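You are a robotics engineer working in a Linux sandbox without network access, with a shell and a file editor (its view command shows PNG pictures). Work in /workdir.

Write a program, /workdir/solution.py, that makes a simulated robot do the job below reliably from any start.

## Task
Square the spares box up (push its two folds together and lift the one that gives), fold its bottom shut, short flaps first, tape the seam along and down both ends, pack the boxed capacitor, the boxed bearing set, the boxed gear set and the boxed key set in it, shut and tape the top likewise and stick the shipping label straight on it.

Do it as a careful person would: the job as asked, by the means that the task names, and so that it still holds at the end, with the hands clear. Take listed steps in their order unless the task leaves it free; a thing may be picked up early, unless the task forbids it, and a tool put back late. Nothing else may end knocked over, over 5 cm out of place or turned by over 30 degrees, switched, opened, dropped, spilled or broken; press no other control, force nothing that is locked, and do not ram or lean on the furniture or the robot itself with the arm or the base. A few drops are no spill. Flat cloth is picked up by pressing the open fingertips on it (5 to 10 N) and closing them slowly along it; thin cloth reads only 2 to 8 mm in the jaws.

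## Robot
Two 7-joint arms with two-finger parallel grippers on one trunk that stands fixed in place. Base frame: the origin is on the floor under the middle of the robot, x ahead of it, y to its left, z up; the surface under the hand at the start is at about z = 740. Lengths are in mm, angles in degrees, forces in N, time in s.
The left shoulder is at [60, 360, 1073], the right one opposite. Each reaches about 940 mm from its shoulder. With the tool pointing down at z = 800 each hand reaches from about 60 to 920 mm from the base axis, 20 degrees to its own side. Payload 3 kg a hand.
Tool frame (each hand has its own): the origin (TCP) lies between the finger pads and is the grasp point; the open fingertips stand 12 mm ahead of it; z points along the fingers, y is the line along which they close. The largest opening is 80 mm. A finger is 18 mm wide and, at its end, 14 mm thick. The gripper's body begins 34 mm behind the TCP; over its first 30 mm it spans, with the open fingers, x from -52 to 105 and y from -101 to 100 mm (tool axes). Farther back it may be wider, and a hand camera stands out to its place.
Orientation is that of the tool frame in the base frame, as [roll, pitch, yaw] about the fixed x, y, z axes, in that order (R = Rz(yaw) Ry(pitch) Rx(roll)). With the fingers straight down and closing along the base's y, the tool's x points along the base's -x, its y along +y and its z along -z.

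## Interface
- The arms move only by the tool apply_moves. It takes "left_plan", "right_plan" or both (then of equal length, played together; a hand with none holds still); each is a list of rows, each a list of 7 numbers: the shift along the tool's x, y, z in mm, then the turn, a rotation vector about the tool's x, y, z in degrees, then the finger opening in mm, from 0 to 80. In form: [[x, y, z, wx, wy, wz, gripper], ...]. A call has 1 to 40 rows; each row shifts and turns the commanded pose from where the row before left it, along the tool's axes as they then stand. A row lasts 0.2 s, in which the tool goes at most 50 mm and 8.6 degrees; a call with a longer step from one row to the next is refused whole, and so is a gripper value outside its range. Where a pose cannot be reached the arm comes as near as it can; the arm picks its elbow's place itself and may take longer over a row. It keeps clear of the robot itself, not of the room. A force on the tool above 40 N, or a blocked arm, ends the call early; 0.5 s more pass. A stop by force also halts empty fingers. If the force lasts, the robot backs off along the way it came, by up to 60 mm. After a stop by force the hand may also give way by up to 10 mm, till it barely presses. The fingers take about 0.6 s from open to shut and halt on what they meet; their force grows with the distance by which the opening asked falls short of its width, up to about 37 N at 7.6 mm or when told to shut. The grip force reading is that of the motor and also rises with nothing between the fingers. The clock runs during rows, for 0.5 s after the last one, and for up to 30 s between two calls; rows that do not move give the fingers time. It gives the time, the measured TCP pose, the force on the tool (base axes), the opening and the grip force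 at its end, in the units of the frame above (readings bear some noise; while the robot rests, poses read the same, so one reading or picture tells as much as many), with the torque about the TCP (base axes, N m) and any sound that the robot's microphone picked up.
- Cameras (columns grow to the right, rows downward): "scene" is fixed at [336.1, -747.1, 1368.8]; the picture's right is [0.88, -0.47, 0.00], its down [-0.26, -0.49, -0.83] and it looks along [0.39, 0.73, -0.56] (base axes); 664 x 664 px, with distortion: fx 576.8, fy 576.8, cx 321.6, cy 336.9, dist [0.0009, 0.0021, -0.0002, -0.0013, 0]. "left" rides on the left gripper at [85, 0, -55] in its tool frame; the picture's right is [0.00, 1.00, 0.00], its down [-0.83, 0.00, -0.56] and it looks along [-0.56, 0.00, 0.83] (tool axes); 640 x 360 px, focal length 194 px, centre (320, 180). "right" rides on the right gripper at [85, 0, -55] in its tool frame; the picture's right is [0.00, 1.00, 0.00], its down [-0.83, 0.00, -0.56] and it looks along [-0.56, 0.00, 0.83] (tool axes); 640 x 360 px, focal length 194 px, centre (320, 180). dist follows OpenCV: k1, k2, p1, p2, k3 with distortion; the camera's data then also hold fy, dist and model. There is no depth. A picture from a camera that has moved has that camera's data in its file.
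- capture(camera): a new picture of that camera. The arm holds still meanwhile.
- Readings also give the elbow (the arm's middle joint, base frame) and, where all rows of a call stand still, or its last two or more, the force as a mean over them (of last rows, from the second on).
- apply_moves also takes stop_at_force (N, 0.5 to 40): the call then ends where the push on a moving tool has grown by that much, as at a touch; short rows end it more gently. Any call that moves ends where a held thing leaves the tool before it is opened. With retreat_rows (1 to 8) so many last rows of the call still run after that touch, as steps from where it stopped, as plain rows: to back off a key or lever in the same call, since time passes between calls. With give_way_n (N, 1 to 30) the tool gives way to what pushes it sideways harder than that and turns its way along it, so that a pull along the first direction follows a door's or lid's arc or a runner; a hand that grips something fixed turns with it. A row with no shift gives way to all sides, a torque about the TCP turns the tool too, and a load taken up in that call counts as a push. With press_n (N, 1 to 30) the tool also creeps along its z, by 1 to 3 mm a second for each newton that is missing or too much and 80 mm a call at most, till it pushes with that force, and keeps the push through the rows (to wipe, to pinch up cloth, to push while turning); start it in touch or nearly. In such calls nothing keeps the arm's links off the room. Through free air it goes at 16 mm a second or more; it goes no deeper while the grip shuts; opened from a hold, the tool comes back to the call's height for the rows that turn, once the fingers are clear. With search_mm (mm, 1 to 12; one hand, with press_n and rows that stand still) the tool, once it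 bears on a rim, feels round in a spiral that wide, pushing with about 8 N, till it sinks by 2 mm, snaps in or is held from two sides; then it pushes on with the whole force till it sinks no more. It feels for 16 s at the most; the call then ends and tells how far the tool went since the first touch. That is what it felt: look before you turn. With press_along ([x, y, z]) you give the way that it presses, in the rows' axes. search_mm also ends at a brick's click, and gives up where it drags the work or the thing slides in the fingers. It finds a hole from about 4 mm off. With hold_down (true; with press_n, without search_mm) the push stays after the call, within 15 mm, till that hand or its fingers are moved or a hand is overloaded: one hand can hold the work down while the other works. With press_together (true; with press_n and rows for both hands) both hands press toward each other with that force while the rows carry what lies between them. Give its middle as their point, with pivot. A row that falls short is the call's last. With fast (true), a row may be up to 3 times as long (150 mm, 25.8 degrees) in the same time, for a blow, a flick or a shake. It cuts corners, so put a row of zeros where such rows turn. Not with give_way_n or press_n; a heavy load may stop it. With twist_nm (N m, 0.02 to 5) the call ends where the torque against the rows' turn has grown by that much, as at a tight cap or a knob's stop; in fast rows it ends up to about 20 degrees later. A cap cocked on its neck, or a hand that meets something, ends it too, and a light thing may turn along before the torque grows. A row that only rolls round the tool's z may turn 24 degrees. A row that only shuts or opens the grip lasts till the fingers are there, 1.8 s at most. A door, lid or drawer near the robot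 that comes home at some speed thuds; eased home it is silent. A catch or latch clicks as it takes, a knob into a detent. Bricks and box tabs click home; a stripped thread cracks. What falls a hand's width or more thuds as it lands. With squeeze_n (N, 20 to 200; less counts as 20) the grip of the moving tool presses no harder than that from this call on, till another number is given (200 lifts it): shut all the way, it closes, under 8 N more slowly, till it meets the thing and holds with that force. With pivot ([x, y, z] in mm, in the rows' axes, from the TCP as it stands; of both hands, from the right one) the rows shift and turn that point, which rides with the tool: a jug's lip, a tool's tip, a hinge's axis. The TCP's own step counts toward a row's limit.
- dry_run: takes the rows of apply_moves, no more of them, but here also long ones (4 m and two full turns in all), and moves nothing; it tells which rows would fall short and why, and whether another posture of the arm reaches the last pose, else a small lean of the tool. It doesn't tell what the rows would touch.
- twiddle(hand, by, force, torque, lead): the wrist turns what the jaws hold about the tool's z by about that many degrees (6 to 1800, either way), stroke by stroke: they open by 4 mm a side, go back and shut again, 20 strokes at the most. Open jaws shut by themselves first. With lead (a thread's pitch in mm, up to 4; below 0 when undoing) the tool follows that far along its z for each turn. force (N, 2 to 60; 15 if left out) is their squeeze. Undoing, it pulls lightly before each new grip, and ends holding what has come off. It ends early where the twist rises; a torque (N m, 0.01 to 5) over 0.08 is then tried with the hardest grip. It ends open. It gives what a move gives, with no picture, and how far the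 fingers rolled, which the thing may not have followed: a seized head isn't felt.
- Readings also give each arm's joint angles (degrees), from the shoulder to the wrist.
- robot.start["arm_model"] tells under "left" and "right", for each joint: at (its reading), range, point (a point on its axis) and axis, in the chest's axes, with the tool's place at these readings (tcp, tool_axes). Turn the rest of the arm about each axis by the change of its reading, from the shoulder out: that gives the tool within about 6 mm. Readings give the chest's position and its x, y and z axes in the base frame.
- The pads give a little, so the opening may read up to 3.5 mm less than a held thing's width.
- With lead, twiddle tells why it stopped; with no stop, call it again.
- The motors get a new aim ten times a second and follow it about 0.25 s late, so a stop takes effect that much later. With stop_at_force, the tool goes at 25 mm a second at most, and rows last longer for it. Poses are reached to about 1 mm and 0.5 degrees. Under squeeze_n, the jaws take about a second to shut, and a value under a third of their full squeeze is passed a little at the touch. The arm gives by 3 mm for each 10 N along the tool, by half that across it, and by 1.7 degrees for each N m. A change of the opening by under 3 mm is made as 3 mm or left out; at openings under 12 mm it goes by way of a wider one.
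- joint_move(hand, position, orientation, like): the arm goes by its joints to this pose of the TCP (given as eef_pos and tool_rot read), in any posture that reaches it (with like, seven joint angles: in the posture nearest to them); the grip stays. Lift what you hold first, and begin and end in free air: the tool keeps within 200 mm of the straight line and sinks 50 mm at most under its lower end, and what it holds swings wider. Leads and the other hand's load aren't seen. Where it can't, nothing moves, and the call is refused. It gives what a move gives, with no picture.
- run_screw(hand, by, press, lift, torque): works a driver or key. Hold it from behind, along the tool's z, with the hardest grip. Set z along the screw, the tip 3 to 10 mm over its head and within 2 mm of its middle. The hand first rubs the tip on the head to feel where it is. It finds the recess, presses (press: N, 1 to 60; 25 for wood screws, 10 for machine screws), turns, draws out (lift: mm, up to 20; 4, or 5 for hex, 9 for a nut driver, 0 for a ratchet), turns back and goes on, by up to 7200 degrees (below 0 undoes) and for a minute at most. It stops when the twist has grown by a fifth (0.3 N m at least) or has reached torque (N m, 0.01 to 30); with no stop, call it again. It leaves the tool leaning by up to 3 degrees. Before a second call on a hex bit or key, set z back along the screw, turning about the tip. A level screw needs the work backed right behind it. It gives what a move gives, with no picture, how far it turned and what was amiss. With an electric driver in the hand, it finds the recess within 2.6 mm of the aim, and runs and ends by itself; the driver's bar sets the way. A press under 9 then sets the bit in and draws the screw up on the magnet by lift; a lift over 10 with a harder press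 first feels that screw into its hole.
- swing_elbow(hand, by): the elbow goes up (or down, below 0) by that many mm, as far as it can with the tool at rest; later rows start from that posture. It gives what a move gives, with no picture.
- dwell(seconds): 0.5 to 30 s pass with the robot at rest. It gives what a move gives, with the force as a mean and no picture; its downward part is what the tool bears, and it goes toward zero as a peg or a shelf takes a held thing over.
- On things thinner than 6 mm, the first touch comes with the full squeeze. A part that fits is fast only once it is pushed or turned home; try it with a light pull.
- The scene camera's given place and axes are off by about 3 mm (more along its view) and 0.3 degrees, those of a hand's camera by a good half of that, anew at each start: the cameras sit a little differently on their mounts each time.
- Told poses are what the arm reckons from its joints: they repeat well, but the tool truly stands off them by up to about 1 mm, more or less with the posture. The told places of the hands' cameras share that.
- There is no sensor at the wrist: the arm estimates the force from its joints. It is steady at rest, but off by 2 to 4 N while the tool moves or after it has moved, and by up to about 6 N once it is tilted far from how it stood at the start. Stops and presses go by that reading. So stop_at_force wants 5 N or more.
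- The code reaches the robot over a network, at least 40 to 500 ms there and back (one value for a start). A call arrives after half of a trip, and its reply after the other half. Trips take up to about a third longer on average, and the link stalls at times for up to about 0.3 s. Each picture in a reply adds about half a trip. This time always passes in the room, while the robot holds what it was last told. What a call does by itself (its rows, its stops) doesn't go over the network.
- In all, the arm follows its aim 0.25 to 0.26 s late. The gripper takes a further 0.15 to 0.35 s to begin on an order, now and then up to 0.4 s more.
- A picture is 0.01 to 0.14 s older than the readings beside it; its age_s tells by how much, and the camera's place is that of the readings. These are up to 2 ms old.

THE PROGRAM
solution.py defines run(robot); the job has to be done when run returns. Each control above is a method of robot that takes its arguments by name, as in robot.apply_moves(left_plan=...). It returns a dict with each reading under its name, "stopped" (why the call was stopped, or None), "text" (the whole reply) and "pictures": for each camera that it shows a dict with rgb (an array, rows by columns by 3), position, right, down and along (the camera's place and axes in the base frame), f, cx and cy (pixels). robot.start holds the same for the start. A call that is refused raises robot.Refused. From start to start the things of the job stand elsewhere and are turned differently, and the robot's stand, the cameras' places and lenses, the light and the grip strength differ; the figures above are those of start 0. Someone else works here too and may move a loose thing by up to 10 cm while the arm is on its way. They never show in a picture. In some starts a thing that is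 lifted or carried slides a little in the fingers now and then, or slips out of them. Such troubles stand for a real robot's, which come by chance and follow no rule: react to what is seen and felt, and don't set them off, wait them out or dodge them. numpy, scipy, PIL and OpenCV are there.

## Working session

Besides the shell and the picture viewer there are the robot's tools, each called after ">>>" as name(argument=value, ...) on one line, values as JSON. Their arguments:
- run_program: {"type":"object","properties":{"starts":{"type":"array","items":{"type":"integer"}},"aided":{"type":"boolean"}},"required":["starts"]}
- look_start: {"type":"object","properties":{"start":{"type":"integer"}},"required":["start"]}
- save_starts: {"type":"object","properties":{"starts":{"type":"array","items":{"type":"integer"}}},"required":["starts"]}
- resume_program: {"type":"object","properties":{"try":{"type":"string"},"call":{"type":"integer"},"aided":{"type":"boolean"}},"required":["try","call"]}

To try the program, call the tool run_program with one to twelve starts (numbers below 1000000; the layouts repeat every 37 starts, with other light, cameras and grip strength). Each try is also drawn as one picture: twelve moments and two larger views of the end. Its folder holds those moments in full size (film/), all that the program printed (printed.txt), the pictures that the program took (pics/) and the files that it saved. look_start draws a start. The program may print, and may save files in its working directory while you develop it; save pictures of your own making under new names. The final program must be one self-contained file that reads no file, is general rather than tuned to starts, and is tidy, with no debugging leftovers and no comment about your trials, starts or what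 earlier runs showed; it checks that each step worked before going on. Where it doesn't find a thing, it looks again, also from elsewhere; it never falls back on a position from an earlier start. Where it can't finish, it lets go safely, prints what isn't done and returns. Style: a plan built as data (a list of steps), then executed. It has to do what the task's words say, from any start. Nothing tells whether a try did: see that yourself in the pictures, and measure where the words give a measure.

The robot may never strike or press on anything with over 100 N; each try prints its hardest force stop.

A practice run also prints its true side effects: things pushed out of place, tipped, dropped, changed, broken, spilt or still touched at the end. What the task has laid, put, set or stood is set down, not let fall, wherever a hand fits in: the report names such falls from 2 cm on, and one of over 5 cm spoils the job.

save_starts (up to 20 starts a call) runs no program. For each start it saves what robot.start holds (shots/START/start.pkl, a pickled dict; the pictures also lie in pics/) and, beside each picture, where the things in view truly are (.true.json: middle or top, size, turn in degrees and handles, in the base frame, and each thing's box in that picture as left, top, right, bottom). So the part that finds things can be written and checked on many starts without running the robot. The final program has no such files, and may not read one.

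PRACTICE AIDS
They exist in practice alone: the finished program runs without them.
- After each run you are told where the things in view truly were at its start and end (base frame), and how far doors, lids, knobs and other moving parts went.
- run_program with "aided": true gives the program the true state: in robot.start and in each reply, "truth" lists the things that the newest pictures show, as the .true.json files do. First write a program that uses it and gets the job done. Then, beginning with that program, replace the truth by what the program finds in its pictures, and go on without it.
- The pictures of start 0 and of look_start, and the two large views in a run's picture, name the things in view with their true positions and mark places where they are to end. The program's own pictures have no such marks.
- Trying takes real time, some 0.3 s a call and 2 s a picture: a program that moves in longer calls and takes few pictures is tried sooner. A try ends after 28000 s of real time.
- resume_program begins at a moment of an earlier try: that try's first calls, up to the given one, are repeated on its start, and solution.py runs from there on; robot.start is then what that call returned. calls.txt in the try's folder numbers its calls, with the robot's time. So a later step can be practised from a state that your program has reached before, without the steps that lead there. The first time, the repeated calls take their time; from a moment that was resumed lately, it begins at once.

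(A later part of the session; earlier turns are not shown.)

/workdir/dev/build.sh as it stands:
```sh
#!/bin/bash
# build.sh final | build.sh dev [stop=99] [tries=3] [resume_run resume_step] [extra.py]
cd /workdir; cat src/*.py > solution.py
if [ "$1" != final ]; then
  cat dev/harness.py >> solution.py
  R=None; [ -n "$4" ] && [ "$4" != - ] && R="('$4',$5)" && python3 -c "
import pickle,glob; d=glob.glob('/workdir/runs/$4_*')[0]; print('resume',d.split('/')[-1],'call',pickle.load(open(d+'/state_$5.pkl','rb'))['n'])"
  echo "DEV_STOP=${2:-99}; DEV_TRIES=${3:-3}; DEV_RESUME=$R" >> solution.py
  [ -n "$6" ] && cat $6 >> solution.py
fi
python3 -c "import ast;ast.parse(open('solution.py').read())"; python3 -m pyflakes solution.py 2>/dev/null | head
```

```bash
cd /workdir && cat src/80_pack.py src/85_label.py src/90_plan.py; cat dev/harness.py
```

```text
# ---------------------------------------------------------------------------- packing

def open_wide(bench):
    """Slide the box near the parts and bend its long flaps outward, out of the hand's way."""
    slide_box(bench, bench.packing_spot(), spreads=(62, 38))


def is_wide_open(bench):
    form = bench.see_box(right=(-35, 0), left=(-35, 0))
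    return max(form.right, form.left) < -27


def part_grip(bench, carton, place):
    """The waypoint that holds a carton by its upper edges near one end, leaning as far as the reach demands."""
    arms, (length, _, height) = bench.arms, carton.size
    inward = unit((SHOULDER["left"] - place.at()) * (1, 1, 0))
    options = []
    for camera, lean in product((place.u, -place.u), (0, 7, 14, 21)):
        axes = turn(np.cross(Z, inward), lean) @ tool(leaning(-camera, 5), camera)
        grip = tips_at(place.at(up=carton.foot + height - 10) + camera * (length / 2 - 10), axes[:, 2], axes[:, 0])
        cramped = bench.box.holds(grip[0] + 105 * camera, 2 * HALF_LONG + 60, 2 * HALF_WIDE + 130)
        effort = arms.models["left"].posture([grip], [grip], np.inf)[1] + lean / 3 + angle_between(arms.aim["left"][1], axes) / 30
        options.append((effort + 30 * cramped, grip))
    return min(options, key=lambda option: option[0])[1]


def take_part(bench, part):
    arms = bench.arms
    carton, place = bench.see_part(part, lambda carton, place: shifted(part_grip(bench, carton, place), 120 * Z, 80))
    grip, width = part_grip(bench, carton, place), carton.size[1]
    arms.go("left", shifted(grip, 35 * Z, min(80, width + 24)), step=25)
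    bench.take("left", part.name, grip, Load(width, grip), 20)
    arms.go("left", shifted(grip, 60 * Z), step=15)


def lower_part(bench, part):
    """Go down the middle of the box, tip the hand toward the part's quarter and set the part down there."""
    arms, box = bench.arms, bench.box.facing(PACKING_YAW)
    camera = -part.across * box.v

    def slot(up, tipped=0.0, across=8.0):
        axes = turn(box.v, -part.along * 14 * tipped) @ tool(leaning(-camera, 5), camera)
        return box.at(part.along * 17 * tipped, part.across * across, up), axes, None

    way_in = [slot(225), slot(120), slot(105, 0.5), slot(90, 1), slot(75, 1, 13)]
    arms.travel({"left": way_in[0]})
    if not bench.holds("left"):
        raise Trouble(f"the {part.name} has left the hand")
    if arms.go("left", *way_in[1:], step=5, spin=2, stop_at_force=9):
        raise Trouble("the hand met the box on its way in")
    arms.go("left", slot(62, 1, 16), slot(51, 1, 16), step=2, stop_at_force=5)
    bench.release("left", 9)
    arms.go("left", *way_in[:0:-1], step=6)
    arms.go("left", way_in[0], step=20)


def pack(bench, part):
    bench.arms.park("right")
    take_part(bench, part)
    bench.watch_box("right")
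    lower_part(bench, part)


def is_packed(bench, part):
    bench.see_box()
    return any(bench.box.holds(blob, 2 * HALF_LONG, 2 * HALF_WIDE + 20)
               for view in bench.views for blob in blobs(view, view.tinted(part.colour), 30, 100))


# ---------------------------------------------------------------------------- labelling

def label_grip(frame, along, across, up, pitch, opening=None):
    """The waypoint of the right hand, pointing along a frame and down, with its jaws one above the other."""
    return frame.at(along, across, up), tool(frame.u * cos(pitch) - Z * sin(pitch), -frame.v), opening


def take_label(bench):
    """Pinch the end of the label that juts from the feeder, and peel it off upward."""
    arms = bench.arms
    arms.park("left")
    arms.headroom = 255

    def pinch_at(label, back, up, opening=None):
        return label_grip(label, 9 - LABEL_LONG / 2 - back, 0, LABEL_HEIGHT + up, 34, opening)

    label = bench.see(FEEDER, "right", lambda label: [label_grip(label, -90, 0, LABEL_HEIGHT + 130, 50, 80),
                                                      pinch_at(label, 40, 130), pinch_at(label, 0, 0), pinch_at(label, 30, 180)])
    grip = partial(pinch_at, label)
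    arms.go("right", grip(40, 130, 30), grip(28, 50), step=25)
    if arms.go("right", grip(26, 18), grip(0, 0), step=5, stop_at_force=8):
        raise Trouble("the hand met something at the feeder")
    arms.go("right", grip(0, 0, 20), grip(0, 3, 14), grip(0, 8, 8), grip(0, 14, 0), grip(0, 17), step=3, rest=4)
    arms.go("right", grip(0, 70), step=5)
    arms.go("right", grip(30, 180), step=12)
    bench.loads["right"] = Load(1)


def is_label_taken(bench):
    view = bench.arms.look("right")
    _, quality = fit([(view, view.label())], LABEL, bench.places[FEEDER.name], (110, 110), 30, 8)
    return bench.holds("right") and quality < 0.7


def lay_label(bench):
    """Let the label's free end down on the lid, hold it there and draw the fingers off the other end."""
    arms, box, lid = bench.arms, bench.box.facing(0), bench.mid + LID + 2
    above, down, off, away = (
        [label_grip(box, along, LABEL_ACROSS, lid + up, pitch) for along, up, pitch in stage]
        for stage in ([(-7, 150, 42), (-7, 105, 42)],
                      [(-7, 88, 42), (-9, 78, 42), (-22, 65, 42), (-32, 50, 45), (-38, 35, 48)],
                      [(-47, 42, 48), (-64, 56, 48)],
                      [(-110, 110, 48), (-130, 150, 48)]))

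    def left(along, up, across=LABEL_ACROSS + 10):
        return tips_at(box.at(along, across, lid + up), leaning(unit(box.u + 3.3 * box.v), 31), box.v, 0)

    arms.travel({"right": above[0]}, ahead=lambda _: above + down + off + away)
    arms.travel({"left": left(45, 110, 110)})
    arms.go("right", *above, step=25)
    arms.go("right", *down, step=3)
    arms.go("left", left(48, 60, 60), left(43, 20), step=20)
    arms.go("left", left(43, -5), step=3, rest=1)
    bench.release("right", 11)
    arms.go("right", *off, step=2)
    arms.go("right", *away, step=20)
    arms.park("right")
    for along in (0, -43):
        arms.go("left", shifted(arms.aim["left"], 20 * Z), left(along, 15), step=15)
        arms.go("left", left(along, -5), step=4, rest=1)
    arms.go("left", shifted(arms.aim["left"], 40 * Z), step=10)


def stick_label(bench):
    if bench.holds("right"):
        bench.watch_box("left")
        lay_label(bench)


def is_labelled(bench):
    """The label lies wholly on the lid, and straight."""
    bench.see_box()
    box, shape = bench.box.facing(0), [rectangle(LABEL_LONG, LABEL_WIDE, bench.mid + LID)]
    evidence = [(view, view.label()) for view in bench.views]
    label, quality = fit(evidence, shape, box, (70, 70), 45)
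    label = refine(evidence, lambda: shape, label)[0]
    return quality > 0.5 and abs(label.yaw - box.yaw) < 8 and box.holds(label.place(shape[0]), 232, 162)


# ---------------------------------------------------------------------------- the job

@dataclass(frozen=True)
class Step:
    """Something to do, and the look that tells whether it has been done."""
    name: str
    action: object
    check: object
    arguments: tuple = ()
    tries: int = 3


def shutting(end):
    return [
        Step(f"fold the short {end} flaps", fold_short_flaps, are_short_flaps_in),
        Step("turn the box lengthwise", turn_box, is_turned, (True,)),
        Step(f"fold the first long {end} flap", fold_right_flap, is_right_flap_in),
        Step(f"fold the second long {end} flap", fold_left_flap, is_left_flap_in),
        Step(f"tape the {end}", tape_seam, is_taped),
        Step("put the tape gun back", return_gun, is_gun_back),
    ]


PLAN = [
    Step("find the things", survey, is_surveyed),
    Step("push the box open", open_box, is_open),
    Step("stand it bottom up", stand_box, is_standing),
    Step("square it", square_box, is_square),
    *shutting("bottom"),
    Step("turn it over", turn_over, is_upright),
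    Step("open it wide", open_wide, is_wide_open),
    *[Step(f"pack the {part.name}", pack, is_packed, (part,), 4) for part in PARTS],
    Step("turn the box crosswise", turn_box, is_turned, (False,)),
    *shutting("top"),
    Step("peel the label off", take_label, is_label_taken),
    Step("stick the label on", stick_label, is_labelled),
]


def get_clear(bench):
    """Draw the hands back after trouble. What they carry is put back; the label stays in the hand."""
    arms = bench.arms
    bench.loads = {hand: load for hand, load in bench.loads.items() if bench.holds(hand)}
    empty = [hand for hand in HANDS if hand not in bench.loads and arms.is_low(hand)]
    for hand in empty:
        arms.grip([hand], max(44, arms.width(hand)), squeeze_n=200)
    for hand in HANDS:
        with suppress(Refusal):
            if hand in empty:
                arms.go(hand, shifted(arms.aim[hand], -30 * arms.aim[hand][1][:, 2]), step=15)
            arms.rise([hand])
    for hand, load in list(bench.loads.items()):
        if load.home:
            arms.travel({hand: reachable(hand, raised(load.home, 400))})
            bench.put_back(hand)


def outcome(bench, step, deed):
    """What a deed of a step returns. After trouble the hands are cleared, and it is None."""
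    try:
        return bool(deed(bench, *step.arguments))
    except Trouble as trouble:
        print(f"{step.name}: {trouble}")
    for _ in range(3):
        with suppress(Trouble):
            return get_clear(bench)


def attempt(bench, step):
    """Do a step until its check is passed. A check that meets with trouble is made again."""
    for _ in range(step.tries):
        outcome(bench, step, step.action)
        verdicts = (outcome(bench, step, step.check) for _ in range(3))
        if next((verdict for verdict in verdicts if verdict is not None), False):
            return True
    return False


def run(robot):
    bench = Bench(robot)
    for index, step in enumerate(PLAN):
        if not attempt(bench, step):
            print("Not done:", "; ".join(left.name for left in PLAN[index:]))
            return
    print("The box is packed, taped and labelled.")


# ======== DEV HARNESS
import pickle as _pk, glob as _glob, sys as _sys, json as _json
np.set_printoptions(precision=1,suppress=True,linewidth=200)
_T={}
class _Proxy:
    def __init__(s,robot,n,start):
        s._r=robot; s.n=n; s.start=start; s.Refused=robot.Refused; s.t=0; s.log=open('log.txt','w'); s.raw=open('raw.pkl','wb')
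    def __getattr__(s,name):
        f=getattr(s._r,name)
        def call(**kw):
            try: r=f(**kw)
            except s.Refused as e:
                s.log.write(f'REFUSED {name} {e}\n'); s.log.flush(); print('   refused',name,str(e)[:120]); raise
            s.n+=1; s.t=r.get('time',s.t)
            if name=='capture' and s.t!=getattr(s,'__dict__').get('tt'): _T.clear(); s.tt=s.t
            for t in r.get('truth',[]): _T[t['name'].replace('spares box ','')]=t
            who=[]; fr=_sys._getframe(1)
            while fr and len(who)<4:
                if fr.f_code.co_name not in('move','go','both','<lambda>','<dictcomp>','<listcomp>'): who.append(f'{fr.f_code.co_name}:{fr.f_lineno}')
                fr=fr.f_back
            L=f"{s.n} t{s.t} {name} {'<'.join(who[:3])}"
            if name=='capture':
                L+=' '+kw['camera']
                if 'truth' in r: _pk.dump(dict(_T),open(f'truth_{s.n}.pkl','wb'))
            elif 'left_eef_pos' in r:
                L+=''.join(f" | {h[0]} {np.array(r[h+'_eef_pos'])} F{np.array(r[h+'_ft_force'])} w{r[h+'_width']}" for h in HANDS)
            if 'left_eef_pos' in r: _pk.dump((s.n,kw,{k:v for k,v in r.items() if k!='pictures'}),s.raw); s.raw.flush()
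            ex=[l for l in r['text'].split('\n') if l and not l.startswith(('time','left_','right_','chest','left joints','right joints','hardest','stops so far'))] if name!='capture' else []
            if r.get('stopped'): L+=f" STOP {r['stopped']}"
            s.log.write(L+''.join('\n      >> '+l[:300] for l in ex)+'\n'); s.log.flush()
            return r
        return call
def _truth(bench):
    t=_T.get('spares box')
    if not t or bench.box is None: return ''
    g=lambda n:round(_T.get(n,{}).get('now',-99)); a=t['yaw']; cor=_T.get('left wall',{}).get('now',90)
    c=Frame(*t['centre'][:2],a); s=-1 if bench.stance==UPRIGHT else 1
    c=c.moved(76.75*cos(cor),0 if bench.stance==LYING else s*76.75*sin(cor)); e='top' if bench.stance==UPRIGHT else 'bottom'
    return f"e{np.array([bench.box.x-c.x,bench.box.y-c.y,wrap(bench.box.yaw-a,180)])} {np.round(astuple(bench.form)).astype(int)}/{cor} {[g(f'{w} {e} flap') for w in('left','right','front','back')]}".replace('  ',' ').replace(', ',' ')
_fit,_refine=fit,refine
def fit(*a,**k):
    r=_fit(*a,**k); _ROBOT.log.write(f'      fit {np.array(astuple(r[0]))} q{r[1]:.2f}\n'); return r
def refine(*a,**k):
    r=_refine(*a,**k); _ROBOT.log.write(f'      fit refined {np.array(astuple(r[0]))} {r[1]} q{r[2]:.2f}\n'); return r
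def run(robot):
    global _ROBOT
    first=0
    if DEV_RESUME:
        d=_glob.glob(f'/workdir/runs/{DEV_RESUME[0]}_*')[0]; st=_pk.load(open(f'{d}/state_{DEV_RESUME[1]}.pkl','rb')); first=DEV_RESUME[1]
        _ROBOT=_Proxy(robot,st['n'],st['start']); bench=Bench(_ROBOT); bench.arms.aim=st['aim']; bench.arms.reply=st['reply']
        def back(v): return Load(*v[1:]) if isinstance(v,tuple) and v[:1]==('Load',) else globals()[v[0]](*v[1:]) if isinstance(v,tuple) and v[:1] in(('Frame',),('Form',),('Stance',)) else Frame(*v[1:]) if isinstance(v,tuple) and v[:1]==('F',) else {k:back(x) for k,x in v.items()} if isinstance(v,dict) else v
        bench.__dict__.update(back(st['bench']))
        if 'form' not in st['bench']: bench.stance,bench.form=BOTTOM_UP,Form(90,65)
    else:
        _ROBOT=_Proxy(robot,0,robot.start); bench=Bench(_ROBOT)
    def flat(v): return (type(v).__name__,*astuple(v)) if isinstance(v,(Frame,Form,Stance,Load)) else {k:flat(x) for k,x in v.items()} if isinstance(v,dict) else v
    def save(i): _pk.dump(dict(n=_ROBOT.n,start=dict(_ROBOT.start),aim=bench.arms.aim,reply=dict(bench.arms.reply),bench=flat({k:v for k,v in bench.__dict__.items() if k not in("arms","views")})),open(f'state_{i}.pkl','wb'))
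    for i,step in enumerate(PLAN):
        if i<first: continue
        save(i)
        if i>=DEV_STOP: break
        _ROBOT.log.write(f'== {i} {step.name}\n'); n0=_ROBOT.n
        ok=attempt(bench,replace(step,tries=min(step.tries,DEV_TRIES)))
        L=f'{i}@{n0} {step.name[:14]} t{_ROBOT.t:.0f} '+_truth(bench); open('steps.txt','a').write(L+'\n')
        if not ok: print('FAILED',L); return
    save(len(PLAN)); print('end',L)
```

```bash
cd /workdir && nproc && free -g | head -2 && df -h . | tail -1 && dev/build.sh dev 99 3 && rm -rf /tmp/src_057 && cp -r src /tmp/src_057
```

```text
2
               total        used        free      shared  buff/cache   available
Mem:               3           0           3           0           0           3
/dev/vda        252G  2.2G   79G   3% /
```

>>> run_program(starts=[4,31,15,18,5,14,21,13], aided=true)

```text
start 4: the program ran to its end; ended at 745 s after 321 calls; force stops 1, the hardest at 48 N; side effects: none; picture: runs/057_start4/film.png
truly, at the start (base frame, mm): spares box middle [537.0, 22.0, 742.0], turned -87.0 degrees; boxed capacitor middle [654.0, 286.0, 767.0], turned 37.0 degrees; spares box inside top [492.0, 19.0, 818.0], turned -87.0 degrees; boxed bearing set middle [736.0, 347.0, 766.0], turned 42.0 degrees; boxed gear set middle [589.0, 368.0, 769.0], turned 32.0 degrees; boxed key set middle [665.0, 437.0, 765.0], turned 48.0 degrees; shipping label middle [817.0, -300.0, 815.0], turned -72.0 degrees; spares box back bottom flap middle [456.0, -133.0, 751.0], turned to 0.0 degrees (shut 90.0, open 0.0); spares box back wall middle [545.0, -128.0, 751.0], turned to 178.0 degrees (shut 90.0, open 0.0); spares box front bottom flap middle [448.0, 17.0, 742.0], turned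 to 0.0 degrees (shut 90.0, open 0.0); spares box left bottom flap middle [450.0, 52.0, 748.0], turned to 0.0 degrees (shut 90.0, open 0.0); spares box left wall middle [535.0, 57.0, 748.0], turned to 2.0 degrees (shut 90.0, open 0.0); spares box right bottom flap middle [462.0, -168.0, 744.0], turned to -0.0 degrees (shut 90.0, open 0.0); spares box right wall middle [547.0, -163.0, 744.0], turned to 2.0 degrees (shut 90.0, open 0.0); spares box back top flap middle [633.0, -123.0, 751.0], turned to 0.0 degrees (shut 90.0, open 0.0); spares box front top flap middle [626.0, 26.0, 742.0], turned to 0.0 degrees (shut 90.0, open 0.0)
truly, at the end (base frame, mm): spares box middle [479.0, -30.0, 792.0], turned 131.0 degrees; boxed capacitor middle [583.0, 35.0, 761.0], turned 41.0 degrees; spares box inside top [537.0, 21.0, 748.0], turned 131.0 degrees; boxed bearing set middle [539.0, -1.0, 759.0], turned -139.0 degrees; boxed gear set middle [549.0, 71.0, 763.0], turned 41.0 degrees; boxed key set middle [581.0, 134.0, 753.0], turned -35.0 degrees; shipping label middle [817.0, -300.0, 815.0], turned -72.0 degrees; spares box right top flap middle [462.0, 106.0, 877.0], turned to -1.4 degrees (shut 90.0, open 0.0); spares box left top flap middle [611.0, -63.0, 877.0], turned to 0.0 degrees (shut 90.0, open 0.0); spares box front top flap middle [465.0, -43.0, 876.0], turned to -30.7 degrees (shut 90.0, open 0.0); spares box back top flap middle [608.0, 84.0, 877.0], turned to -27.8 degrees (shut 90.0, open 0.0); spares box right wall middle [463.0, 105.0, 792.0], turned to 89.8 degrees (shut 90.0, open 0.0); spares box left wall middle [611.0, -63.0, 792.0], turned to 89.8 degrees (shut 90.0, open 0.0); spares box back wall middle [595.0, 72.0, 792.0], turned to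 90.2 degrees (shut 90.0, open 0.0); spares box right bottom flap middle [488.0, 76.0, 745.0], turned to 89.7 degrees (shut 90.0, open 0.0); spares box left bottom flap middle [586.0, -34.0, 745.0], turned to 89.7 degrees (shut 90.0, open 0.0)
truly, parts that move: spares box back bottom flap turns from 90 (shut) to 0 (open) degrees: 0 at the start, -8.7 to 90.1 on the way, 90 at the end; spares box back wall turns from 90 (shut) to 0 (open) degrees: 178 at the start, 45 to 178 on the way, 90.2 at the end; spares box front bottom flap turns from 90 (shut) to 0 (open) degrees: 0 at the start, -0.9 to 90.3 on the way, 90 at the end; spares box left bottom flap turns from 90 (shut) to 0 (open) degrees: 0 at the start, -1.4 to 114.9 on the way, 89.7 at the end; spares box left wall turns from 90 (shut) to 0 (open) degrees: 2 at the start, 2 to 135 on the way, 89.8 at the end; spares box right bottom flap turns from 90 (shut) to 0 (open) degrees: -0 at the start, -0.1 to 114.9 on the way, 89.7 at the end; spares box right wall turns from 90 (shut) to 0 (open) degrees: 2 at the start, 2 to 135 on the way, 89.8 at the end; spares box back top flap turns from 90 (shut) to 0 (open) degrees: 0 at the start, -60.8 to 4.5 on the way, -27.8 at the end
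pack the key set: the left arm stopped (stopped (left hand): the held thing left the tool; the commanded pose is now the measured one)
pack the key set: the key set is not to be seen
pack the key set: the hand met the key set instead of taking it
FAILED 15@265 pack the key s t744 e[-0.9 3.2 -0.1] [ 89  2 -32 -25]/89.8 [0 -1 -31 -28]

start 31: the program ran to its end; ended at 1077 s after 453 calls; force stops 0; side effects: order label is still touched; picture: runs/057_start31/film.png
truly, at the start (base frame, mm): spares box middle [725.0, -170.0, 742.0], turned -90.0 degrees; boxed capacitor middle [841.0, 145.0, 767.0], turned 93.0 degrees; spares box inside top [680.0, -170.0, 818.0], turned -90.0 degrees; boxed bearing set middle [837.0, 247.0, 766.0], turned 98.0 degrees; boxed gear set middle [737.0, 137.0, 769.0], turned 88.0 degrees; boxed key set middle [722.0, 238.0, 765.0], turned 104.0 degrees; shipping label middle [949.0, -395.0, 815.0], turned -90.0 degrees; spares box back bottom flap middle [636.0, -320.0, 751.0], turned to 0.0 degrees (shut 90.0, open 0.0); spares box back wall middle [725.0, -320.0, 751.0], turned to 178.0 degrees (shut 90.0, open 0.0); picking board middle [782.0, 189.0, 746.0], turned 95.0 degrees; spares box front bottom flap middle [636.0, -170.0, 742.0], turned to 0.0 degrees (shut 90.0, open 0.0); spares box back top flap middle [814.0, -320.0, 751.0], turned to 0.0 degrees (shut 90.0, open 0.0); spares box left bottom flap middle [640.0, -135.0, 748.0], turned to 0.0 degrees (shut 90.0, open 0.0); red tape gun middle [736.0, -539.0, 769.0], turned 0.0 degrees; spares box left wall middle [725.0, -135.0, 748.0], turned to 2.0 degrees (shut 90.0, open 0.0); spares box front top flap middle [814.0, -170.0, 742.0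], turned to 0.0 degrees (shut 90.0, open 0.0)
truly, at the end (base frame, mm): spares box middle [658.0, -158.0, 792.0], turned 168.0 degrees; shipping label middle [525.0, -446.0, 1068.0], turned -90.0 degrees; spares box back top flap middle [683.0, -45.0, 843.0], turned to 90.1 degrees (shut 90.0, open 0.0); spares box right top flap middle [602.0, -68.0, 839.0], turned to 89.8 degrees (shut 90.0, open 0.0); spares box front top flap middle [666.0, -121.0, 843.0], turned to 90.1 degrees (shut 90.0, open 0.0); spares box left top flap middle [746.0, -98.0, 839.0], turned to 89.8 degrees (shut 90.0, open 0.0); spares box back wall middle [691.0, -8.0, 792.0], turned to 89.7 degrees (shut 90.0, open 0.0); spares box right wall middle [565.0, -59.0, 792.0], turned to 90.3 degrees (shut 90.0, open 0.0); spares box left wall middle [784.0, -107.0, 792.0], turned to 90.3 degrees (shut 90.0, open 0.0); spares box back bottom flap middle [683.0, -45.0, 742.0], turned to 90.0 degrees (shut 90.0, open 0.0); picking board middle [782.0, 189.0, 746.0], turned 95.0 degrees; red tape gun middle [738.0, -542.0, 769.0], turned 0.0 degrees
truly, parts that move: spares box back bottom flap turns from 90 (shut) to 0 (open) degrees: 0 at the start, -7.8 to 90.1 on the way, 90 at the end; spares box back wall turns from 90 (shut) to 0 (open) degrees: 178 at the start, 46.3 to 178 on the way, 89.7 at the end; spares box front bottom flap turns from 90 (shut) to 0 (open) degrees: 0 at the start, 0 to 90.3 on the way, 90 at the end; spares box back top flap turns from 90 (shut) to 0 (open) degrees: 0 at the start, -60.1 to 90.1 on the way, 90.1 at the end; spares box left bottom flap turns from 90 (shut) to 0 (open) degrees: 0 at the start, -1.2 to 114.7 on the way, 89.7 at the end; spares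 box left wall turns from 90 (shut) to 0 (open) degrees: 2 at the start, 2 to 133.7 on the way, 90.3 at the end; spares box front top flap turns from 90 (shut) to 0 (open) degrees: 0 at the start, -59.9 to 90.3 on the way, 90.1 at the end; spares box left top flap turns from 90 (shut) to 0 (open) degrees: 0 at the start, 0 to 114.5 on the way, 89.8 at the end
   refused joint_move it found no way there; nothing moved
   refused joint_move it found no way there; nothing moved
stick the label on: the right arm cannot swing round (it found no way there; nothing moved)
   refused joint_move it found no way there; nothing moved
   refused joint_move it found no way there; nothing moved
   refused joint_move it found no way there; nothing moved
   refused joint_move it found no way there; nothing moved
stick the label on: the right arm cannot swing round (it found no way there; nothing moved)
   refused joint_move it found no way there; nothing moved
   refused joint_move it found no way there; nothing moved
   refused joint_move it found no way there; nothing moved
   refused joint_move it found no way there; nothing moved
stick the label on: the right arm cannot swing round (it found no way there; nothing moved)
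   refused joint_move it found no way there; nothing moved
   refused joint_move it found no way there; nothing moved
FAILED 24@411 stick the labe t1075 e[-0.7 -1.1 -0.4] [90 84 89 88]/90.3 [90 90 90 90]

start 15: the program ran to its end; ended at 1143 s after 451 calls; force stops 0; side effects: none; picture: runs/057_start15/film.png
truly, at the start (base frame, mm): spares box middle [548.0, 139.0, 742.0], turned -20.0 degrees; boxed capacitor middle [734.0, 396.0, 767.0], turned 110.0 degrees; spares box inside top [533.0, 98.0, 818.0], turned -20.0 degrees; boxed bearing set middle [700.0, 492.0, 766.0], turned 115.0 degrees; boxed gear set middle [636.0, 358.0, 769.0], turned 105.0 degrees; boxed key set middle [593.0, 450.0, 765.0], turned 121.0 degrees; shipping label middle [788.0, -138.0, 815.0], turned -104.0 degrees; spares box left bottom flap middle [486.0, 72.0, 748.0], turned to 0.0 degrees (shut 90.0, open 0.0); spares box front bottom flap middle [517.0, 56.0, 742.0], turned to 0.0 degrees (shut 90.0, open 0.0); picking board middle [664.0, 421.0, 746.0], turned 113.0 degrees; spares box back bottom flap middle [658.0, 4.0, 751.0], turned to 0.0 degrees (shut 90.0, open 0.0); spares box left wall middle [515.0, 152.0, 748.0], turned to 2.0 degrees (shut 90.0, open 0.0); spares box right bottom flap middle [692.0, -4.0, 744.0], turned to -0.0 degrees (shut 90.0, open 0.0); spares box left top flap middle [544.0, 231.0, 748.0], turned to 0.0 degrees (shut 90.0, open 0.0); spares box back wall middle [689.0, 88.0, 751.0], turned to 178.0 degrees (shut 90.0, open 0.0); spares box front top flap middle [579.0, 223.0, 742.0], turned to 0.0 degrees (shut 90.0, open 0.0)
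truly, at the end (base frame, mm): spares box middle [556.0, 77.0, 792.0], turned 177.0 degrees; boxed gear set middle [688.0, 401.0, 769.0], turned 106.0 degrees; shipping label middle [557.0, 123.0, 845.0], turned -92.0 degrees; spares box front top flap middle [558.0, 115.0, 843.0], turned to 90.3 degrees (shut 90.0, open 0.0); spares box back top flap middle [560.0, 192.0, 843.0], turned to 90.2 degrees (shut 90.0, open 0.0); spares box right top flap middle [486.0, 157.0, 839.0], turned to 90.0 degrees (shut 90.0, open 0.0); spares box left top flap middle [633.0, 150.0, 839.0], turned to 90.0 degrees (shut 90.0, open 0.0); spares box back wall middle [562.0, 230.0, 792.0], turned to 90.4 degrees (shut 90.0, open 0.0); spares box right wall middle [447.0, 159.0, 792.0], turned to 89.6 degrees (shut 90.0, open 0.0); spares box left wall middle [671.0, 149.0, 792.0], turned to 89.6 degrees (shut 90.0, open 0.0); spares box front bottom flap middle [558.0, 115.0, 742.0], turned to 90.0 degrees (shut 90.0, open 0.0); picking board middle [664.0, 421.0, 746.0], turned 113.0 degrees
truly, parts that move: spares box left bottom flap turns from 90 (shut) to 0 (open) degrees: 0 at the start, -3.1 to 114.6 on the way, 89.7 at the end; spares box front bottom flap turns from 90 (shut) to 0 (open) degrees: 0 at the start, -0.6 to 90.3 on the way, 90 at the end; spares box back bottom flap turns from 90 (shut) to 0 (open) degrees: 0 at the start, -9.5 to 90.3 on the way, 90 at the end; spares box left wall turns from 90 (shut) to 0 (open) degrees: 2 at the start, 2 to 134.2 on the way, 89.6 at the end; spares box right bottom flap turns from 90 (shut) to 0 (open) degrees: -0 at the start, -0.4 to 114.5 on the way, 89.7 at the end; spares box left top flap turns from 90 (shut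) to 0 (open) degrees: 0 at the start, 0 to 114.5 on the way, 90 at the end; spares box back wall turns from 90 (shut) to 0 (open) degrees: 178 at the start, 45.8 to 178 on the way, 90.4 at the end; spares box front top flap turns from 90 (shut) to 0 (open) degrees: 0 at the start, -60.8 to 90.3 on the way, 90.3 at the end
pack the capacitor: the left arm stopped (stopped (left hand): the held thing left the tool; the commanded pose is now the measured one)
pack the capacitor: the left hand stopped (stopped in row 7 (left hand): the arm was blocked (forearm on something outside); the commanded pose is now the measured one)
pack the gear set: the hand met the gear set instead of taking it
end 24@430 stick the labe t1142 e[-0.3 2.5 0.2] [90 90 83 78]/89.6 [90 90 90 90]

start 18: the program ran to its end; ended at 1081 s after 454 calls; force stops 0; side effects: none; picture: runs/057_start18/film.png
truly, at the start (base frame, mm): spares box middle [583.0, -135.0, 742.0], turned -96.0 degrees; boxed capacitor middle [724.0, 195.0, 767.0], turned -167.0 degrees; spares box inside top [538.0, -131.0, 818.0], turned -96.0 degrees; boxed bearing set middle [624.0, 172.0, 766.0], turned -162.0 degrees; boxed gear set middle [750.0, 93.0, 769.0], turned -172.0 degrees; boxed key set middle [653.0, 61.0, 765.0], turned -155.0 degrees; shipping label middle [797.0, -350.0, 815.0], turned -95.0 degrees; spares box back wall middle [567.0, -285.0, 751.0], turned to 178.0 degrees (shut 90.0, open 0.0); spares box right wall middle [564.0, -320.0, 744.0], turned to 2.0 degrees (shut 90.0, open 0.0); spares box back bottom flap middle [479.0, -275.0, 751.0], turned to 0.0 degrees (shut 90.0, open 0.0); spares box right bottom flap middle [479.0, -311.0, 744.0], turned to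 -0.0 degrees (shut 90.0, open 0.0); spares box back top flap middle [656.0, -294.0, 751.0], turned to 0.0 degrees (shut 90.0, open 0.0); spares box right top flap middle [648.0, -328.0, 744.0], turned to -0.0 degrees (shut 90.0, open 0.0); red tape gun middle [571.0, -505.0, 769.0], turned -11.0 degrees; spares box front bottom flap middle [494.0, -126.0, 742.0], turned to 0.0 degrees (shut 90.0, open 0.0); picking board middle [690.0, 129.0, 746.0], turned -164.0 degrees
truly, at the end (base frame, mm): spares box middle [621.0, -187.0, 792.0], turned 179.0 degrees; shipping label middle [622.0, -141.0, 845.0], turned -91.0 degrees; spares box back top flap middle [621.0, -71.0, 843.0], turned to 90.0 degrees (shut 90.0, open 0.0); spares box front top flap middle [621.0, -149.0, 843.0], turned to 90.0 degrees (shut 90.0, open 0.0); spares box right top flap middle [547.0, -109.0, 839.0], turned to 89.7 degrees (shut 90.0, open 0.0); spares box left top flap middle [695.0, -111.0, 839.0], turned to 89.7 degrees (shut 90.0, open 0.0); spares box back wall middle [621.0, -33.0, 792.0], turned to 90.4 degrees (shut 90.0, open 0.0); spares box right wall middle [509.0, -109.0, 792.0], turned to 89.6 degrees (shut 90.0, open 0.0); picking board middle [691.0, 130.0, 746.0], turned -165.0 degrees; label feeder middle [823.0, -353.0, 777.0], turned -95.0 degrees; red tape gun middle [574.0, -511.0, 769.0], turned -11.0 degrees
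truly, parts that move: spares box back wall turns from 90 (shut) to 0 (open) degrees: 178 at the start, 45.6 to 178 on the way, 90.4 at the end; spares box right wall turns from 90 (shut) to 0 (open) degrees: 2 at the start, 2 to 134.4 on the way, 89.6 at the end; spares box back bottom flap turns from 90 (shut) to 0 (open) degrees: 0 at the start, -8.9 to 90.2 on the way, 90 at the end; spares box right bottom flap turns from 90 (shut) to 0 (open) degrees: -0 at the start, -1.1 to 115.1 on the way, 89.7 at the end; spares box back top flap turns from 90 (shut) to 0 (open) degrees: 0 at the start, -60.8 to 90 on the way, 90 at the end; spares box right top flap turns from 90 (shut) to 0 (open) degrees: -0 at the start, -0.5 to 115.4 on the way, 89.7 at the end; spares box front bottom flap turns from 90 (shut) to 0 (open) degrees: 0 at the start, -0.6 to 90.3 on the way, 90 at the end; spares box left bottom flap turns from 90 (shut) to 0 (open) degrees: 0 at the start, -3 to 114.4 on the way, 89.7 at the end
peel the label off: the right hand stopped (stopped in row 11 (right hand): the held thing left the tool; the commanded pose is now the measured one)
end 24@431 stick the labe t1080 e[-0.9 0.2 0.5] [91 90 84 82]/89.6 [90 90 90 90]

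start 5: the program ran to its end; ended at 325 s after 149 calls; force stops 0; side effects: none; picture: runs/057_start5/film.png
truly, at the start (base frame, mm): spares box middle [550.0, -41.0, 742.0], turned -116.0 degrees; boxed capacitor middle [643.0, 406.0, 767.0], turned -102.0 degrees; spares box inside top [510.0, -21.0, 818.0], turned -116.0 degrees; boxed bearing set middle [622.0, 306.0, 766.0], turned -96.0 degrees; boxed gear set middle [747.0, 388.0, 769.0], turned -107.0 degrees; boxed key set middle [735.0, 286.0, 765.0], turned -90.0 degrees; shipping label middle [736.0, -181.0, 815.0], turned -103.0 degrees; spares box back top flap middle [563.0, -215.0, 751.0], turned to 0.0 degrees (shut 90.0, open 0.0); spares box back wall middle [483.0, -175.0, 751.0], turned to 178.0 degrees (shut 90.0, open 0.0); spares box front top flap middle [630.0, -80.0, 742.0], turned to 0.0 degrees (shut 90.0, open 0.0); spares box left top flap middle [642.0, -47.0, 748.0], turned to 0.0 degrees (shut 90.0, open 0.0); spares box left wall middle [566.0, -9.0, 748.0], turned to 2.0 degrees (shut 90.0, open 0.0); spares box right top flap middle [544.0, -244.0, 744.0], turned to -0.0 degrees (shut 90.0, open 0.0); spares box right wall middle [468.0, -207.0, 744.0], turned to 2.0 degrees (shut 90.0, open 0.0); spares box back bottom flap middle [404.0, -136.0, 751.0], turned to 0.0 degrees (shut 90.0, open 0.0); spares box front bottom flap middle [470.0, -1.0, 742.0], turned to 0.0 degrees (shut 90.0, open 0.0)
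truly, at the end (base frame, mm): spares box middle [503.0, -54.0, 866.0], turned -11.0 degrees; boxed capacitor middle [643.0, 406.0, 767.0], turned -102.0 degrees; spares box inside top [517.0, 22.0, 911.0], turned -11.0 degrees; boxed bearing set middle [622.0, 306.0, 766.0], turned -96.0 degrees; boxed gear set middle [747.0, 388.0, 769.0], turned -107.0 degrees; boxed key set middle [735.0, 286.0, 765.0], turned -90.0 degrees; shipping label middle [736.0, -181.0, 815.0], turned -103.0 degrees; spares box left bottom flap middle [445.0, 35.0, 915.0], turned to 87.5 degrees (shut 90.0, open 0.0); spares box left wall middle [408.0, 43.0, 866.0], turned to 89.4 degrees (shut 90.0, open 0.0); spares box back bottom flap middle [527.0, 69.0, 942.0], turned to 49.9 degrees (shut 90.0, open 0.0); spares box front bottom flap middle [509.0, -24.0, 940.0], turned to 52.5 degrees (shut 90.0, open 0.0); spares box back wall middle [533.0, 97.0, 866.0], turned to 90.6 degrees (shut 90.0, open 0.0); spares box right bottom flap middle [590.0, 9.0, 915.0], turned to 87.4 degrees (shut 90.0, open 0.0); spares box left top flap middle [408.0, 43.0, 782.0], turned to 0.0 degrees (shut 90.0, open 0.0); spares box right wall middle [628.0, 1.0, 866.0], turned to 89.4 degrees (shut 90.0, open 0.0); spares box front top flap middle [503.0, -53.0, 778.0], turned to 1.5 degrees (shut 90.0, open 0.0)
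truly, parts that move: spares box back top flap turns from 90 (shut) to 0 (open) degrees: 0 at the start, 0 to 4.6 on the way, 0.5 at the end; spares box back wall turns from 90 (shut) to 0 (open) degrees: 178 at the start, 45.6 to 178 on the way, 90.6 at the end; spares box front top flap turns from 90 (shut) to 0 (open) degrees: 0 at the start, 0 to 5.6 on the way, 1.5 at the end; spares box left top flap turns from 90 (shut) to 0 (open) degrees: 0 at the start, 0 to 0 on the way, 0 at the end; spares box left wall turns from 90 (shut) to 0 (open) degrees: 2 at the start, 2 to 134.4 on the way, 89.4 at the end; spares box right top flap turns from 90 (shut) to 0 (open) degrees: -0 at the start, -0 to 0.6 on the way, 0.6 at the end; spares box right wall turns from 90 (shut) to 0 (open) degrees: 2 at the start, 2 to 134.4 on the way, 89.4 at the end; spares box back bottom flap turns from 90 (shut) to 0 (open) degrees: 0 at the start, -10.1 to 90.2 on the way, 49.9 at the end
tape the bottom: the right hand stopped (stopped in row 5 (right hand): the held thing left the tool; the commanded pose is now the measured one)
tape the bottom: not found: tape gun
tape the bottom: not found: tape gun
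FAILED 8@87 tape the botto t324 e[0.5 1.2 0. ] [90 90 54 50]/89.4 [88 87 52 50]

start 14: the program ran to its end; ended at 1112 s after 468 calls; force stops 0; side effects: none; picture: runs/057_start14/film.png
truly, at the start (base frame, mm): spares box middle [733.0, -151.0, 742.0], turned -98.0 degrees; boxed capacitor middle [764.0, 122.0, 767.0], turned -31.0 degrees; spares box inside top [689.0, -145.0, 818.0], turned -98.0 degrees; boxed bearing set middle [851.0, 69.0, 766.0], turned -26.0 degrees; boxed gear set middle [815.0, 213.0, 769.0], turned -36.0 degrees; boxed key set middle [908.0, 169.0, 765.0], turned -19.0 degrees; shipping label middle [889.0, -390.0, 815.0], turned -90.0 degrees; spares box back bottom flap middle [623.0, -287.0, 751.0], turned to 0.0 degrees (shut 90.0, open 0.0); spares box right bottom flap middle [622.0, -322.0, 744.0], turned to -0.0 degrees (shut 90.0, open 0.0); spares box back wall middle [711.0, -300.0, 751.0], turned to 178.0 degrees (shut 90.0, open 0.0); spares box right wall middle [706.0, -335.0, 744.0], turned to 2.0 degrees (shut 90.0, open 0.0); spares box front bottom flap middle [645.0, -138.0, 742.0], turned to 0.0 degrees (shut 90.0, open 0.0); spares box left bottom flap middle [654.0, -104.0, 748.0], turned to 0.0 degrees (shut 90.0, open 0.0); spares box back top flap middle [799.0, -313.0, 751.0], turned to 0.0 degrees (shut 90.0, open 0.0); spares box right top flap middle [790.0, -347.0, 744.0], turned to -0.0 degrees (shut 90.0, open 0.0); spares box left wall middle [738.0, -117.0, 748.0], turned to 2.0 degrees (shut 90.0, open 0.0)
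truly, at the end (base frame, mm): spares box middle [614.0, -159.0, 792.0], turned -178.0 degrees; shipping label middle [548.0, -198.0, 1060.0], turned -3.0 degrees; spares box front top flap middle [613.0, -121.0, 843.0], turned to 90.2 degrees (shut 90.0, open 0.0); spares box back top flap middle [609.0, -44.0, 843.0], turned to 90.3 degrees (shut 90.0, open 0.0); spares box right top flap middle [537.0, -84.0, 839.0], turned to 90.0 degrees (shut 90.0, open 0.0); spares box left top flap middle [685.0, -81.0, 839.0], turned to 90.0 degrees (shut 90.0, open 0.0); spares box back wall middle [608.0, -6.0, 792.0], turned to 90.5 degrees (shut 90.0, open 0.0); spares box right wall middle [499.0, -86.0, 792.0], turned to 89.5 degrees (shut 90.0, open 0.0); spares box left wall middle [723.0, -79.0, 792.0], turned to 89.5 degrees (shut 90.0, open 0.0)
truly, parts that move: spares box back bottom flap turns from 90 (shut) to 0 (open) degrees: 0 at the start, -10.4 to 90.2 on the way, 90 at the end; spares box right bottom flap turns from 90 (shut) to 0 (open) degrees: -0 at the start, -1.3 to 115.9 on the way, 89.7 at the end; spares box back wall turns from 90 (shut) to 0 (open) degrees: 178 at the start, 45.9 to 178 on the way, 90.5 at the end; spares box right wall turns from 90 (shut) to 0 (open) degrees: 2 at the start, 2 to 134.1 on the way, 89.5 at the end; spares box front bottom flap turns from 90 (shut) to 0 (open) degrees: 0 at the start, -0.5 to 90.3 on the way, 90 at the end; spares box left bottom flap turns from 90 (shut) to 0 (open) degrees: 0 at the start, -3.1 to 114.8 on the way, 89.7 at the end; spares box back top flap turns from 90 (shut) to 0 (open) degrees: 0 at the start, -61.6 to 90.3 on the way, 90.3 at the end; spares box right top flap turns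 from 90 (shut) to 0 (open) degrees: -0 at the start, -0 to 114.5 on the way, 90 at the end
push the box open: a hand met something beside the flat box
   refused joint_move it found no way there; nothing moved
   refused joint_move it found no way there; nothing moved
stick the label on: the right arm cannot swing round (it found no way there; nothing moved)
   refused joint_move it found no way there; nothing moved
   refused joint_move it found no way there; nothing moved
   refused joint_move it found no way there; nothing moved
   refused joint_move it found no way there; nothing moved
stick the label on: the right arm cannot swing round (it found no way there; nothing moved)
FAILED 24@441 stick the labe t1111 e[ 2.4 0.2 -0.1] [90 90 83 84]/89.5 [90 90 90 90]

start 21: the program ran to its end; ended at 486 s after 228 calls; force stops 2, the hardest at 44 N; side effects: none; picture: runs/057_start21/film.png
truly, at the start (base frame, mm): spares box middle [597.0, -134.0, 742.0], turned -102.0 degrees; boxed capacitor middle [713.0, 216.0, 767.0], turned 170.0 degrees; spares box inside top [553.0, -125.0, 818.0], turned -102.0 degrees; boxed bearing set middle [612.0, 233.0, 766.0], turned 176.0 degrees; boxed gear set middle [698.0, 112.0, 769.0], turned 166.0 degrees; boxed key set middle [596.0, 119.0, 765.0], turned -178.0 degrees; shipping label middle [851.0, -286.0, 815.0], turned -52.0 degrees; spares box back wall middle [566.0, -280.0, 751.0], turned to 178.0 degrees (shut 90.0, open 0.0); spares box right wall middle [559.0, -315.0, 744.0], turned to 2.0 degrees (shut 90.0, open 0.0); spares box back top flap middle [653.0, -298.0, 751.0], turned to 0.0 degrees (shut 90.0, open 0.0); spares box right top flap middle [642.0, -332.0, 744.0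], turned to -0.0 degrees (shut 90.0, open 0.0); spares box right bottom flap middle [476.0, -297.0, 744.0], turned to -0.0 degrees (shut 90.0, open 0.0); spares box back bottom flap middle [480.0, -262.0, 751.0], turned to 0.0 degrees (shut 90.0, open 0.0); red tape gun middle [693.0, -526.0, 769.0], turned -24.0 degrees; spares box front top flap middle [684.0, -152.0, 742.0], turned to 0.0 degrees (shut 90.0, open 0.0); picking board middle [656.0, 167.0, 746.0], turned 173.0 degrees
truly, at the end (base frame, mm): spares box middle [574.0, -55.0, 866.0], turned -36.0 degrees; boxed capacitor middle [747.0, 231.0, 767.0], turned 160.0 degrees; spares box inside top [617.0, 4.0, 917.0], turned -36.0 degrees; boxed bearing set middle [651.0, 266.0, 766.0], turned 165.0 degrees; boxed gear set middle [714.0, 132.0, 769.0], turned 155.0 degrees; boxed key set middle [615.0, 157.0, 765.0], turned 172.0 degrees; shipping label middle [851.0, -286.0, 815.0], turned -52.0 degrees; spares box left bottom flap middle [558.0, 44.0, 922.0], turned to 85.1 degrees (shut 90.0, open 0.0); spares box left wall middle [531.0, 71.0, 872.0], turned to 87.6 degrees (shut 90.0, open 0.0); spares box back bottom flap middle [648.0, 37.0, 951.0], turned to 50.6 degrees (shut 90.0, open 0.0); spares box front bottom flap middle [571.0, -59.0, 955.0], turned to 2.9 degrees (shut 90.0, open 0.0); spares box back wall middle [669.0, 65.0, 878.0], turned to 92.4 degrees (shut 90.0, open 0.0); spares box right bottom flap middle [680.0, -40.0, 920.0], turned to 88.7 degrees (shut 90.0, open 0.0); spares box left top flap middle [535.0, 76.0, 788.0], turned to -0.1 degrees (shut 90.0, open 0.0); spares box back top flap middle [671.0, 69.0, 790.0], turned to 3.1 degrees (shut 90.0, open 0.0);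 spares box right wall middle [712.0, -60.0, 872.0], turned to 87.6 degrees (shut 90.0, open 0.0)
truly, parts that move: spares box back wall turns from 90 (shut) to 0 (open) degrees: 178 at the start, 46.3 to 178 on the way, 92.4 at the end; spares box right wall turns from 90 (shut) to 0 (open) degrees: 2 at the start, 2 to 133.7 on the way, 87.6 at the end; spares box back top flap turns from 90 (shut) to 0 (open) degrees: 0 at the start, -1.1 to 6 on the way, 3.1 at the end; spares box right top flap turns from 90 (shut) to 0 (open) degrees: -0 at the start, -0.2 to -0 on the way, -0.2 at the end; spares box right bottom flap turns from 90 (shut) to 0 (open) degrees: -0 at the start, -2.6 to 114.6 on the way, 88.7 at the end; spares box back bottom flap turns from 90 (shut) to 0 (open) degrees: 0 at the start, -10 to 86.8 on the way, 50.6 at the end; spares box front top flap turns from 90 (shut) to 0 (open) degrees: 0 at the start, -1.8 to 2.7 on the way, 1.1 at the end; spares box front bottom flap turns from 90 (shut) to 0 (open) degrees: 0 at the start, -23.8 to 81.9 on the way, 2.9 at the end
tape the bottom: the left hand stopped (stopped in row 4 (left hand): the force on the tool passed its limit at 44 N (the readings are from after the stop); the commanded pose is now the measured one)
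tape the bottom: the left hand stopped (stopped in row 5 (left hand): the force on the tool passed its limit at 42 N (the readings are from after the stop); the commanded pose is now the measured one)
FAILED 8@106 tape the botto t486 e[ 5.9 2.3 -0.4] [88 90 82 48]/87.6 [85 89 3 51]

start 13: the program ran to its end; ended at 658 s after 293 calls; force stops 0; side effects: none; picture: runs/057_start13/film.png
truly, at the start (base frame, mm): spares box middle [525.0, -120.0, 742.0], turned -90.0 degrees; boxed capacitor middle [696.0, 230.0, 767.0], turned 147.0 degrees; spares box inside top [480.0, -120.0, 818.0], turned -90.0 degrees; boxed bearing set middle [610.0, 286.0, 766.0], turned 152.0 degrees; boxed gear set middle [641.0, 141.0, 769.0], turned 142.0 degrees; boxed key set middle [551.0, 188.0, 765.0], turned 159.0 degrees; shipping label middle [749.0, -345.0, 815.0], turned -90.0 degrees; spares box back wall middle [525.0, -270.0, 751.0], turned to 178.0 degrees (shut 90.0, open 0.0); spares box right wall middle [525.0, -305.0, 744.0], turned to 2.0 degrees (shut 90.0, open 0.0); spares box back top flap middle [614.0, -270.0, 751.0], turned to 0.0 degrees (shut 90.0, open 0.0); spares box right top flap middle [610.0, -305.0, 744.0], turned to -0.0 degrees (shut 90.0, open 0.0); spares box back bottom flap middle [436.0, -270.0, 751.0], turned to 0.0 degrees (shut 90.0, open 0.0); spares box right bottom flap middle [440.0, -305.0, 744.0], turned to -0.0 degrees (shut 90.0, open 0.0); red tape gun middle [536.0, -489.0, 769.0], turned 0.0 degrees; label feeder middle [775.0, -345.0, 777.0], turned -90.0 degrees; spares box front top flap middle [614.0, -120.0, 742.0], turned to 0.0 degrees (shut 90.0, open 0.0)
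truly, at the end (base frame, mm): spares box middle [595.0, -221.0, 866.0], turned -21.0 degrees; boxed capacitor middle [696.0, 230.0, 767.0], turned 147.0 degrees; spares box inside top [623.0, -149.0, 911.0], turned -21.0 degrees; boxed bearing set middle [610.0, 286.0, 766.0], turned 152.0 degrees; boxed gear set middle [641.0, 141.0, 769.0], turned 142.0 degrees; boxed key set middle [551.0, 188.0, 765.0], turned 159.0 degrees; shipping label middle [749.0, -345.0, 815.0], turned -90.0 degrees; spares box left bottom flap middle [554.0, -122.0, 915.0], turned to 87.5 degrees (shut 90.0, open 0.0); spares box left wall middle [518.0, -108.0, 866.0], turned to 90.4 degrees (shut 90.0, open 0.0); spares box back bottom flap middle [638.0, -105.0, 940.0], turned to 52.7 degrees (shut 90.0, open 0.0); spares box front bottom flap middle [605.0, -196.0, 945.0], turned to 43.7 degrees (shut 90.0, open 0.0); spares box back wall middle [649.0, -77.0, 866.0], turned to 89.6 degrees (shut 90.0, open 0.0); spares box right bottom flap middle [691.0, -175.0, 915.0], turned to 86.8 degrees (shut 90.0, open 0.0); spares box left top flap middle [518.0, -108.0, 782.0], turned to -0.0 degrees (shut 90.0, open 0.0); spares box back top flap middle [649.0, -77.0, 778.0], turned to 0.2 degrees (shut 90.0, open 0.0); spares box right wall middle [727.0, -188.0, 866.0], turned to 90.4 degrees (shut 90.0, open 0.0)
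truly, parts that move: spares box back wall turns from 90 (shut) to 0 (open) degrees: 178 at the start, 45.9 to 178 on the way, 89.6 at the end; spares box right wall turns from 90 (shut) to 0 (open) degrees: 2 at the start, 2 to 134.1 on the way, 90.4 at the end; spares box back top flap turns from 90 (shut) to 0 (open) degrees: 0 at the start, -0.4 to 5.3 on the way, 0.2 at the end; spares box right top flap turns from 90 (shut) to 0 (open) degrees: -0 at the start, -0 to -0 on the way, 0 at the end; spares box back bottom flap turns from 90 (shut) to 0 (open) degrees: 0 at the start, -7.7 to 90.4 on the way, 52.7 at the end; spares box right bottom flap turns from 90 (shut) to 0 (open) degrees: -0 at the start, -0.3 to 114.6 on the way, 86.8 at the end; spares box front top flap turns from 90 (shut) to 0 (open) degrees: 0 at the start, -0.7 to 6.7 on the way, 1.7 at the end; spares box front bottom flap turns from 90 (shut) to 0 (open) degrees: 0 at the start, -0.6 to 90.3 on the way, 43.7 at the end
FAILED 8@87 tape the botto t658 e[ 1.3 3.7 -1.7] [92 90 42 53]/90.4 [88 87 44 53]
```

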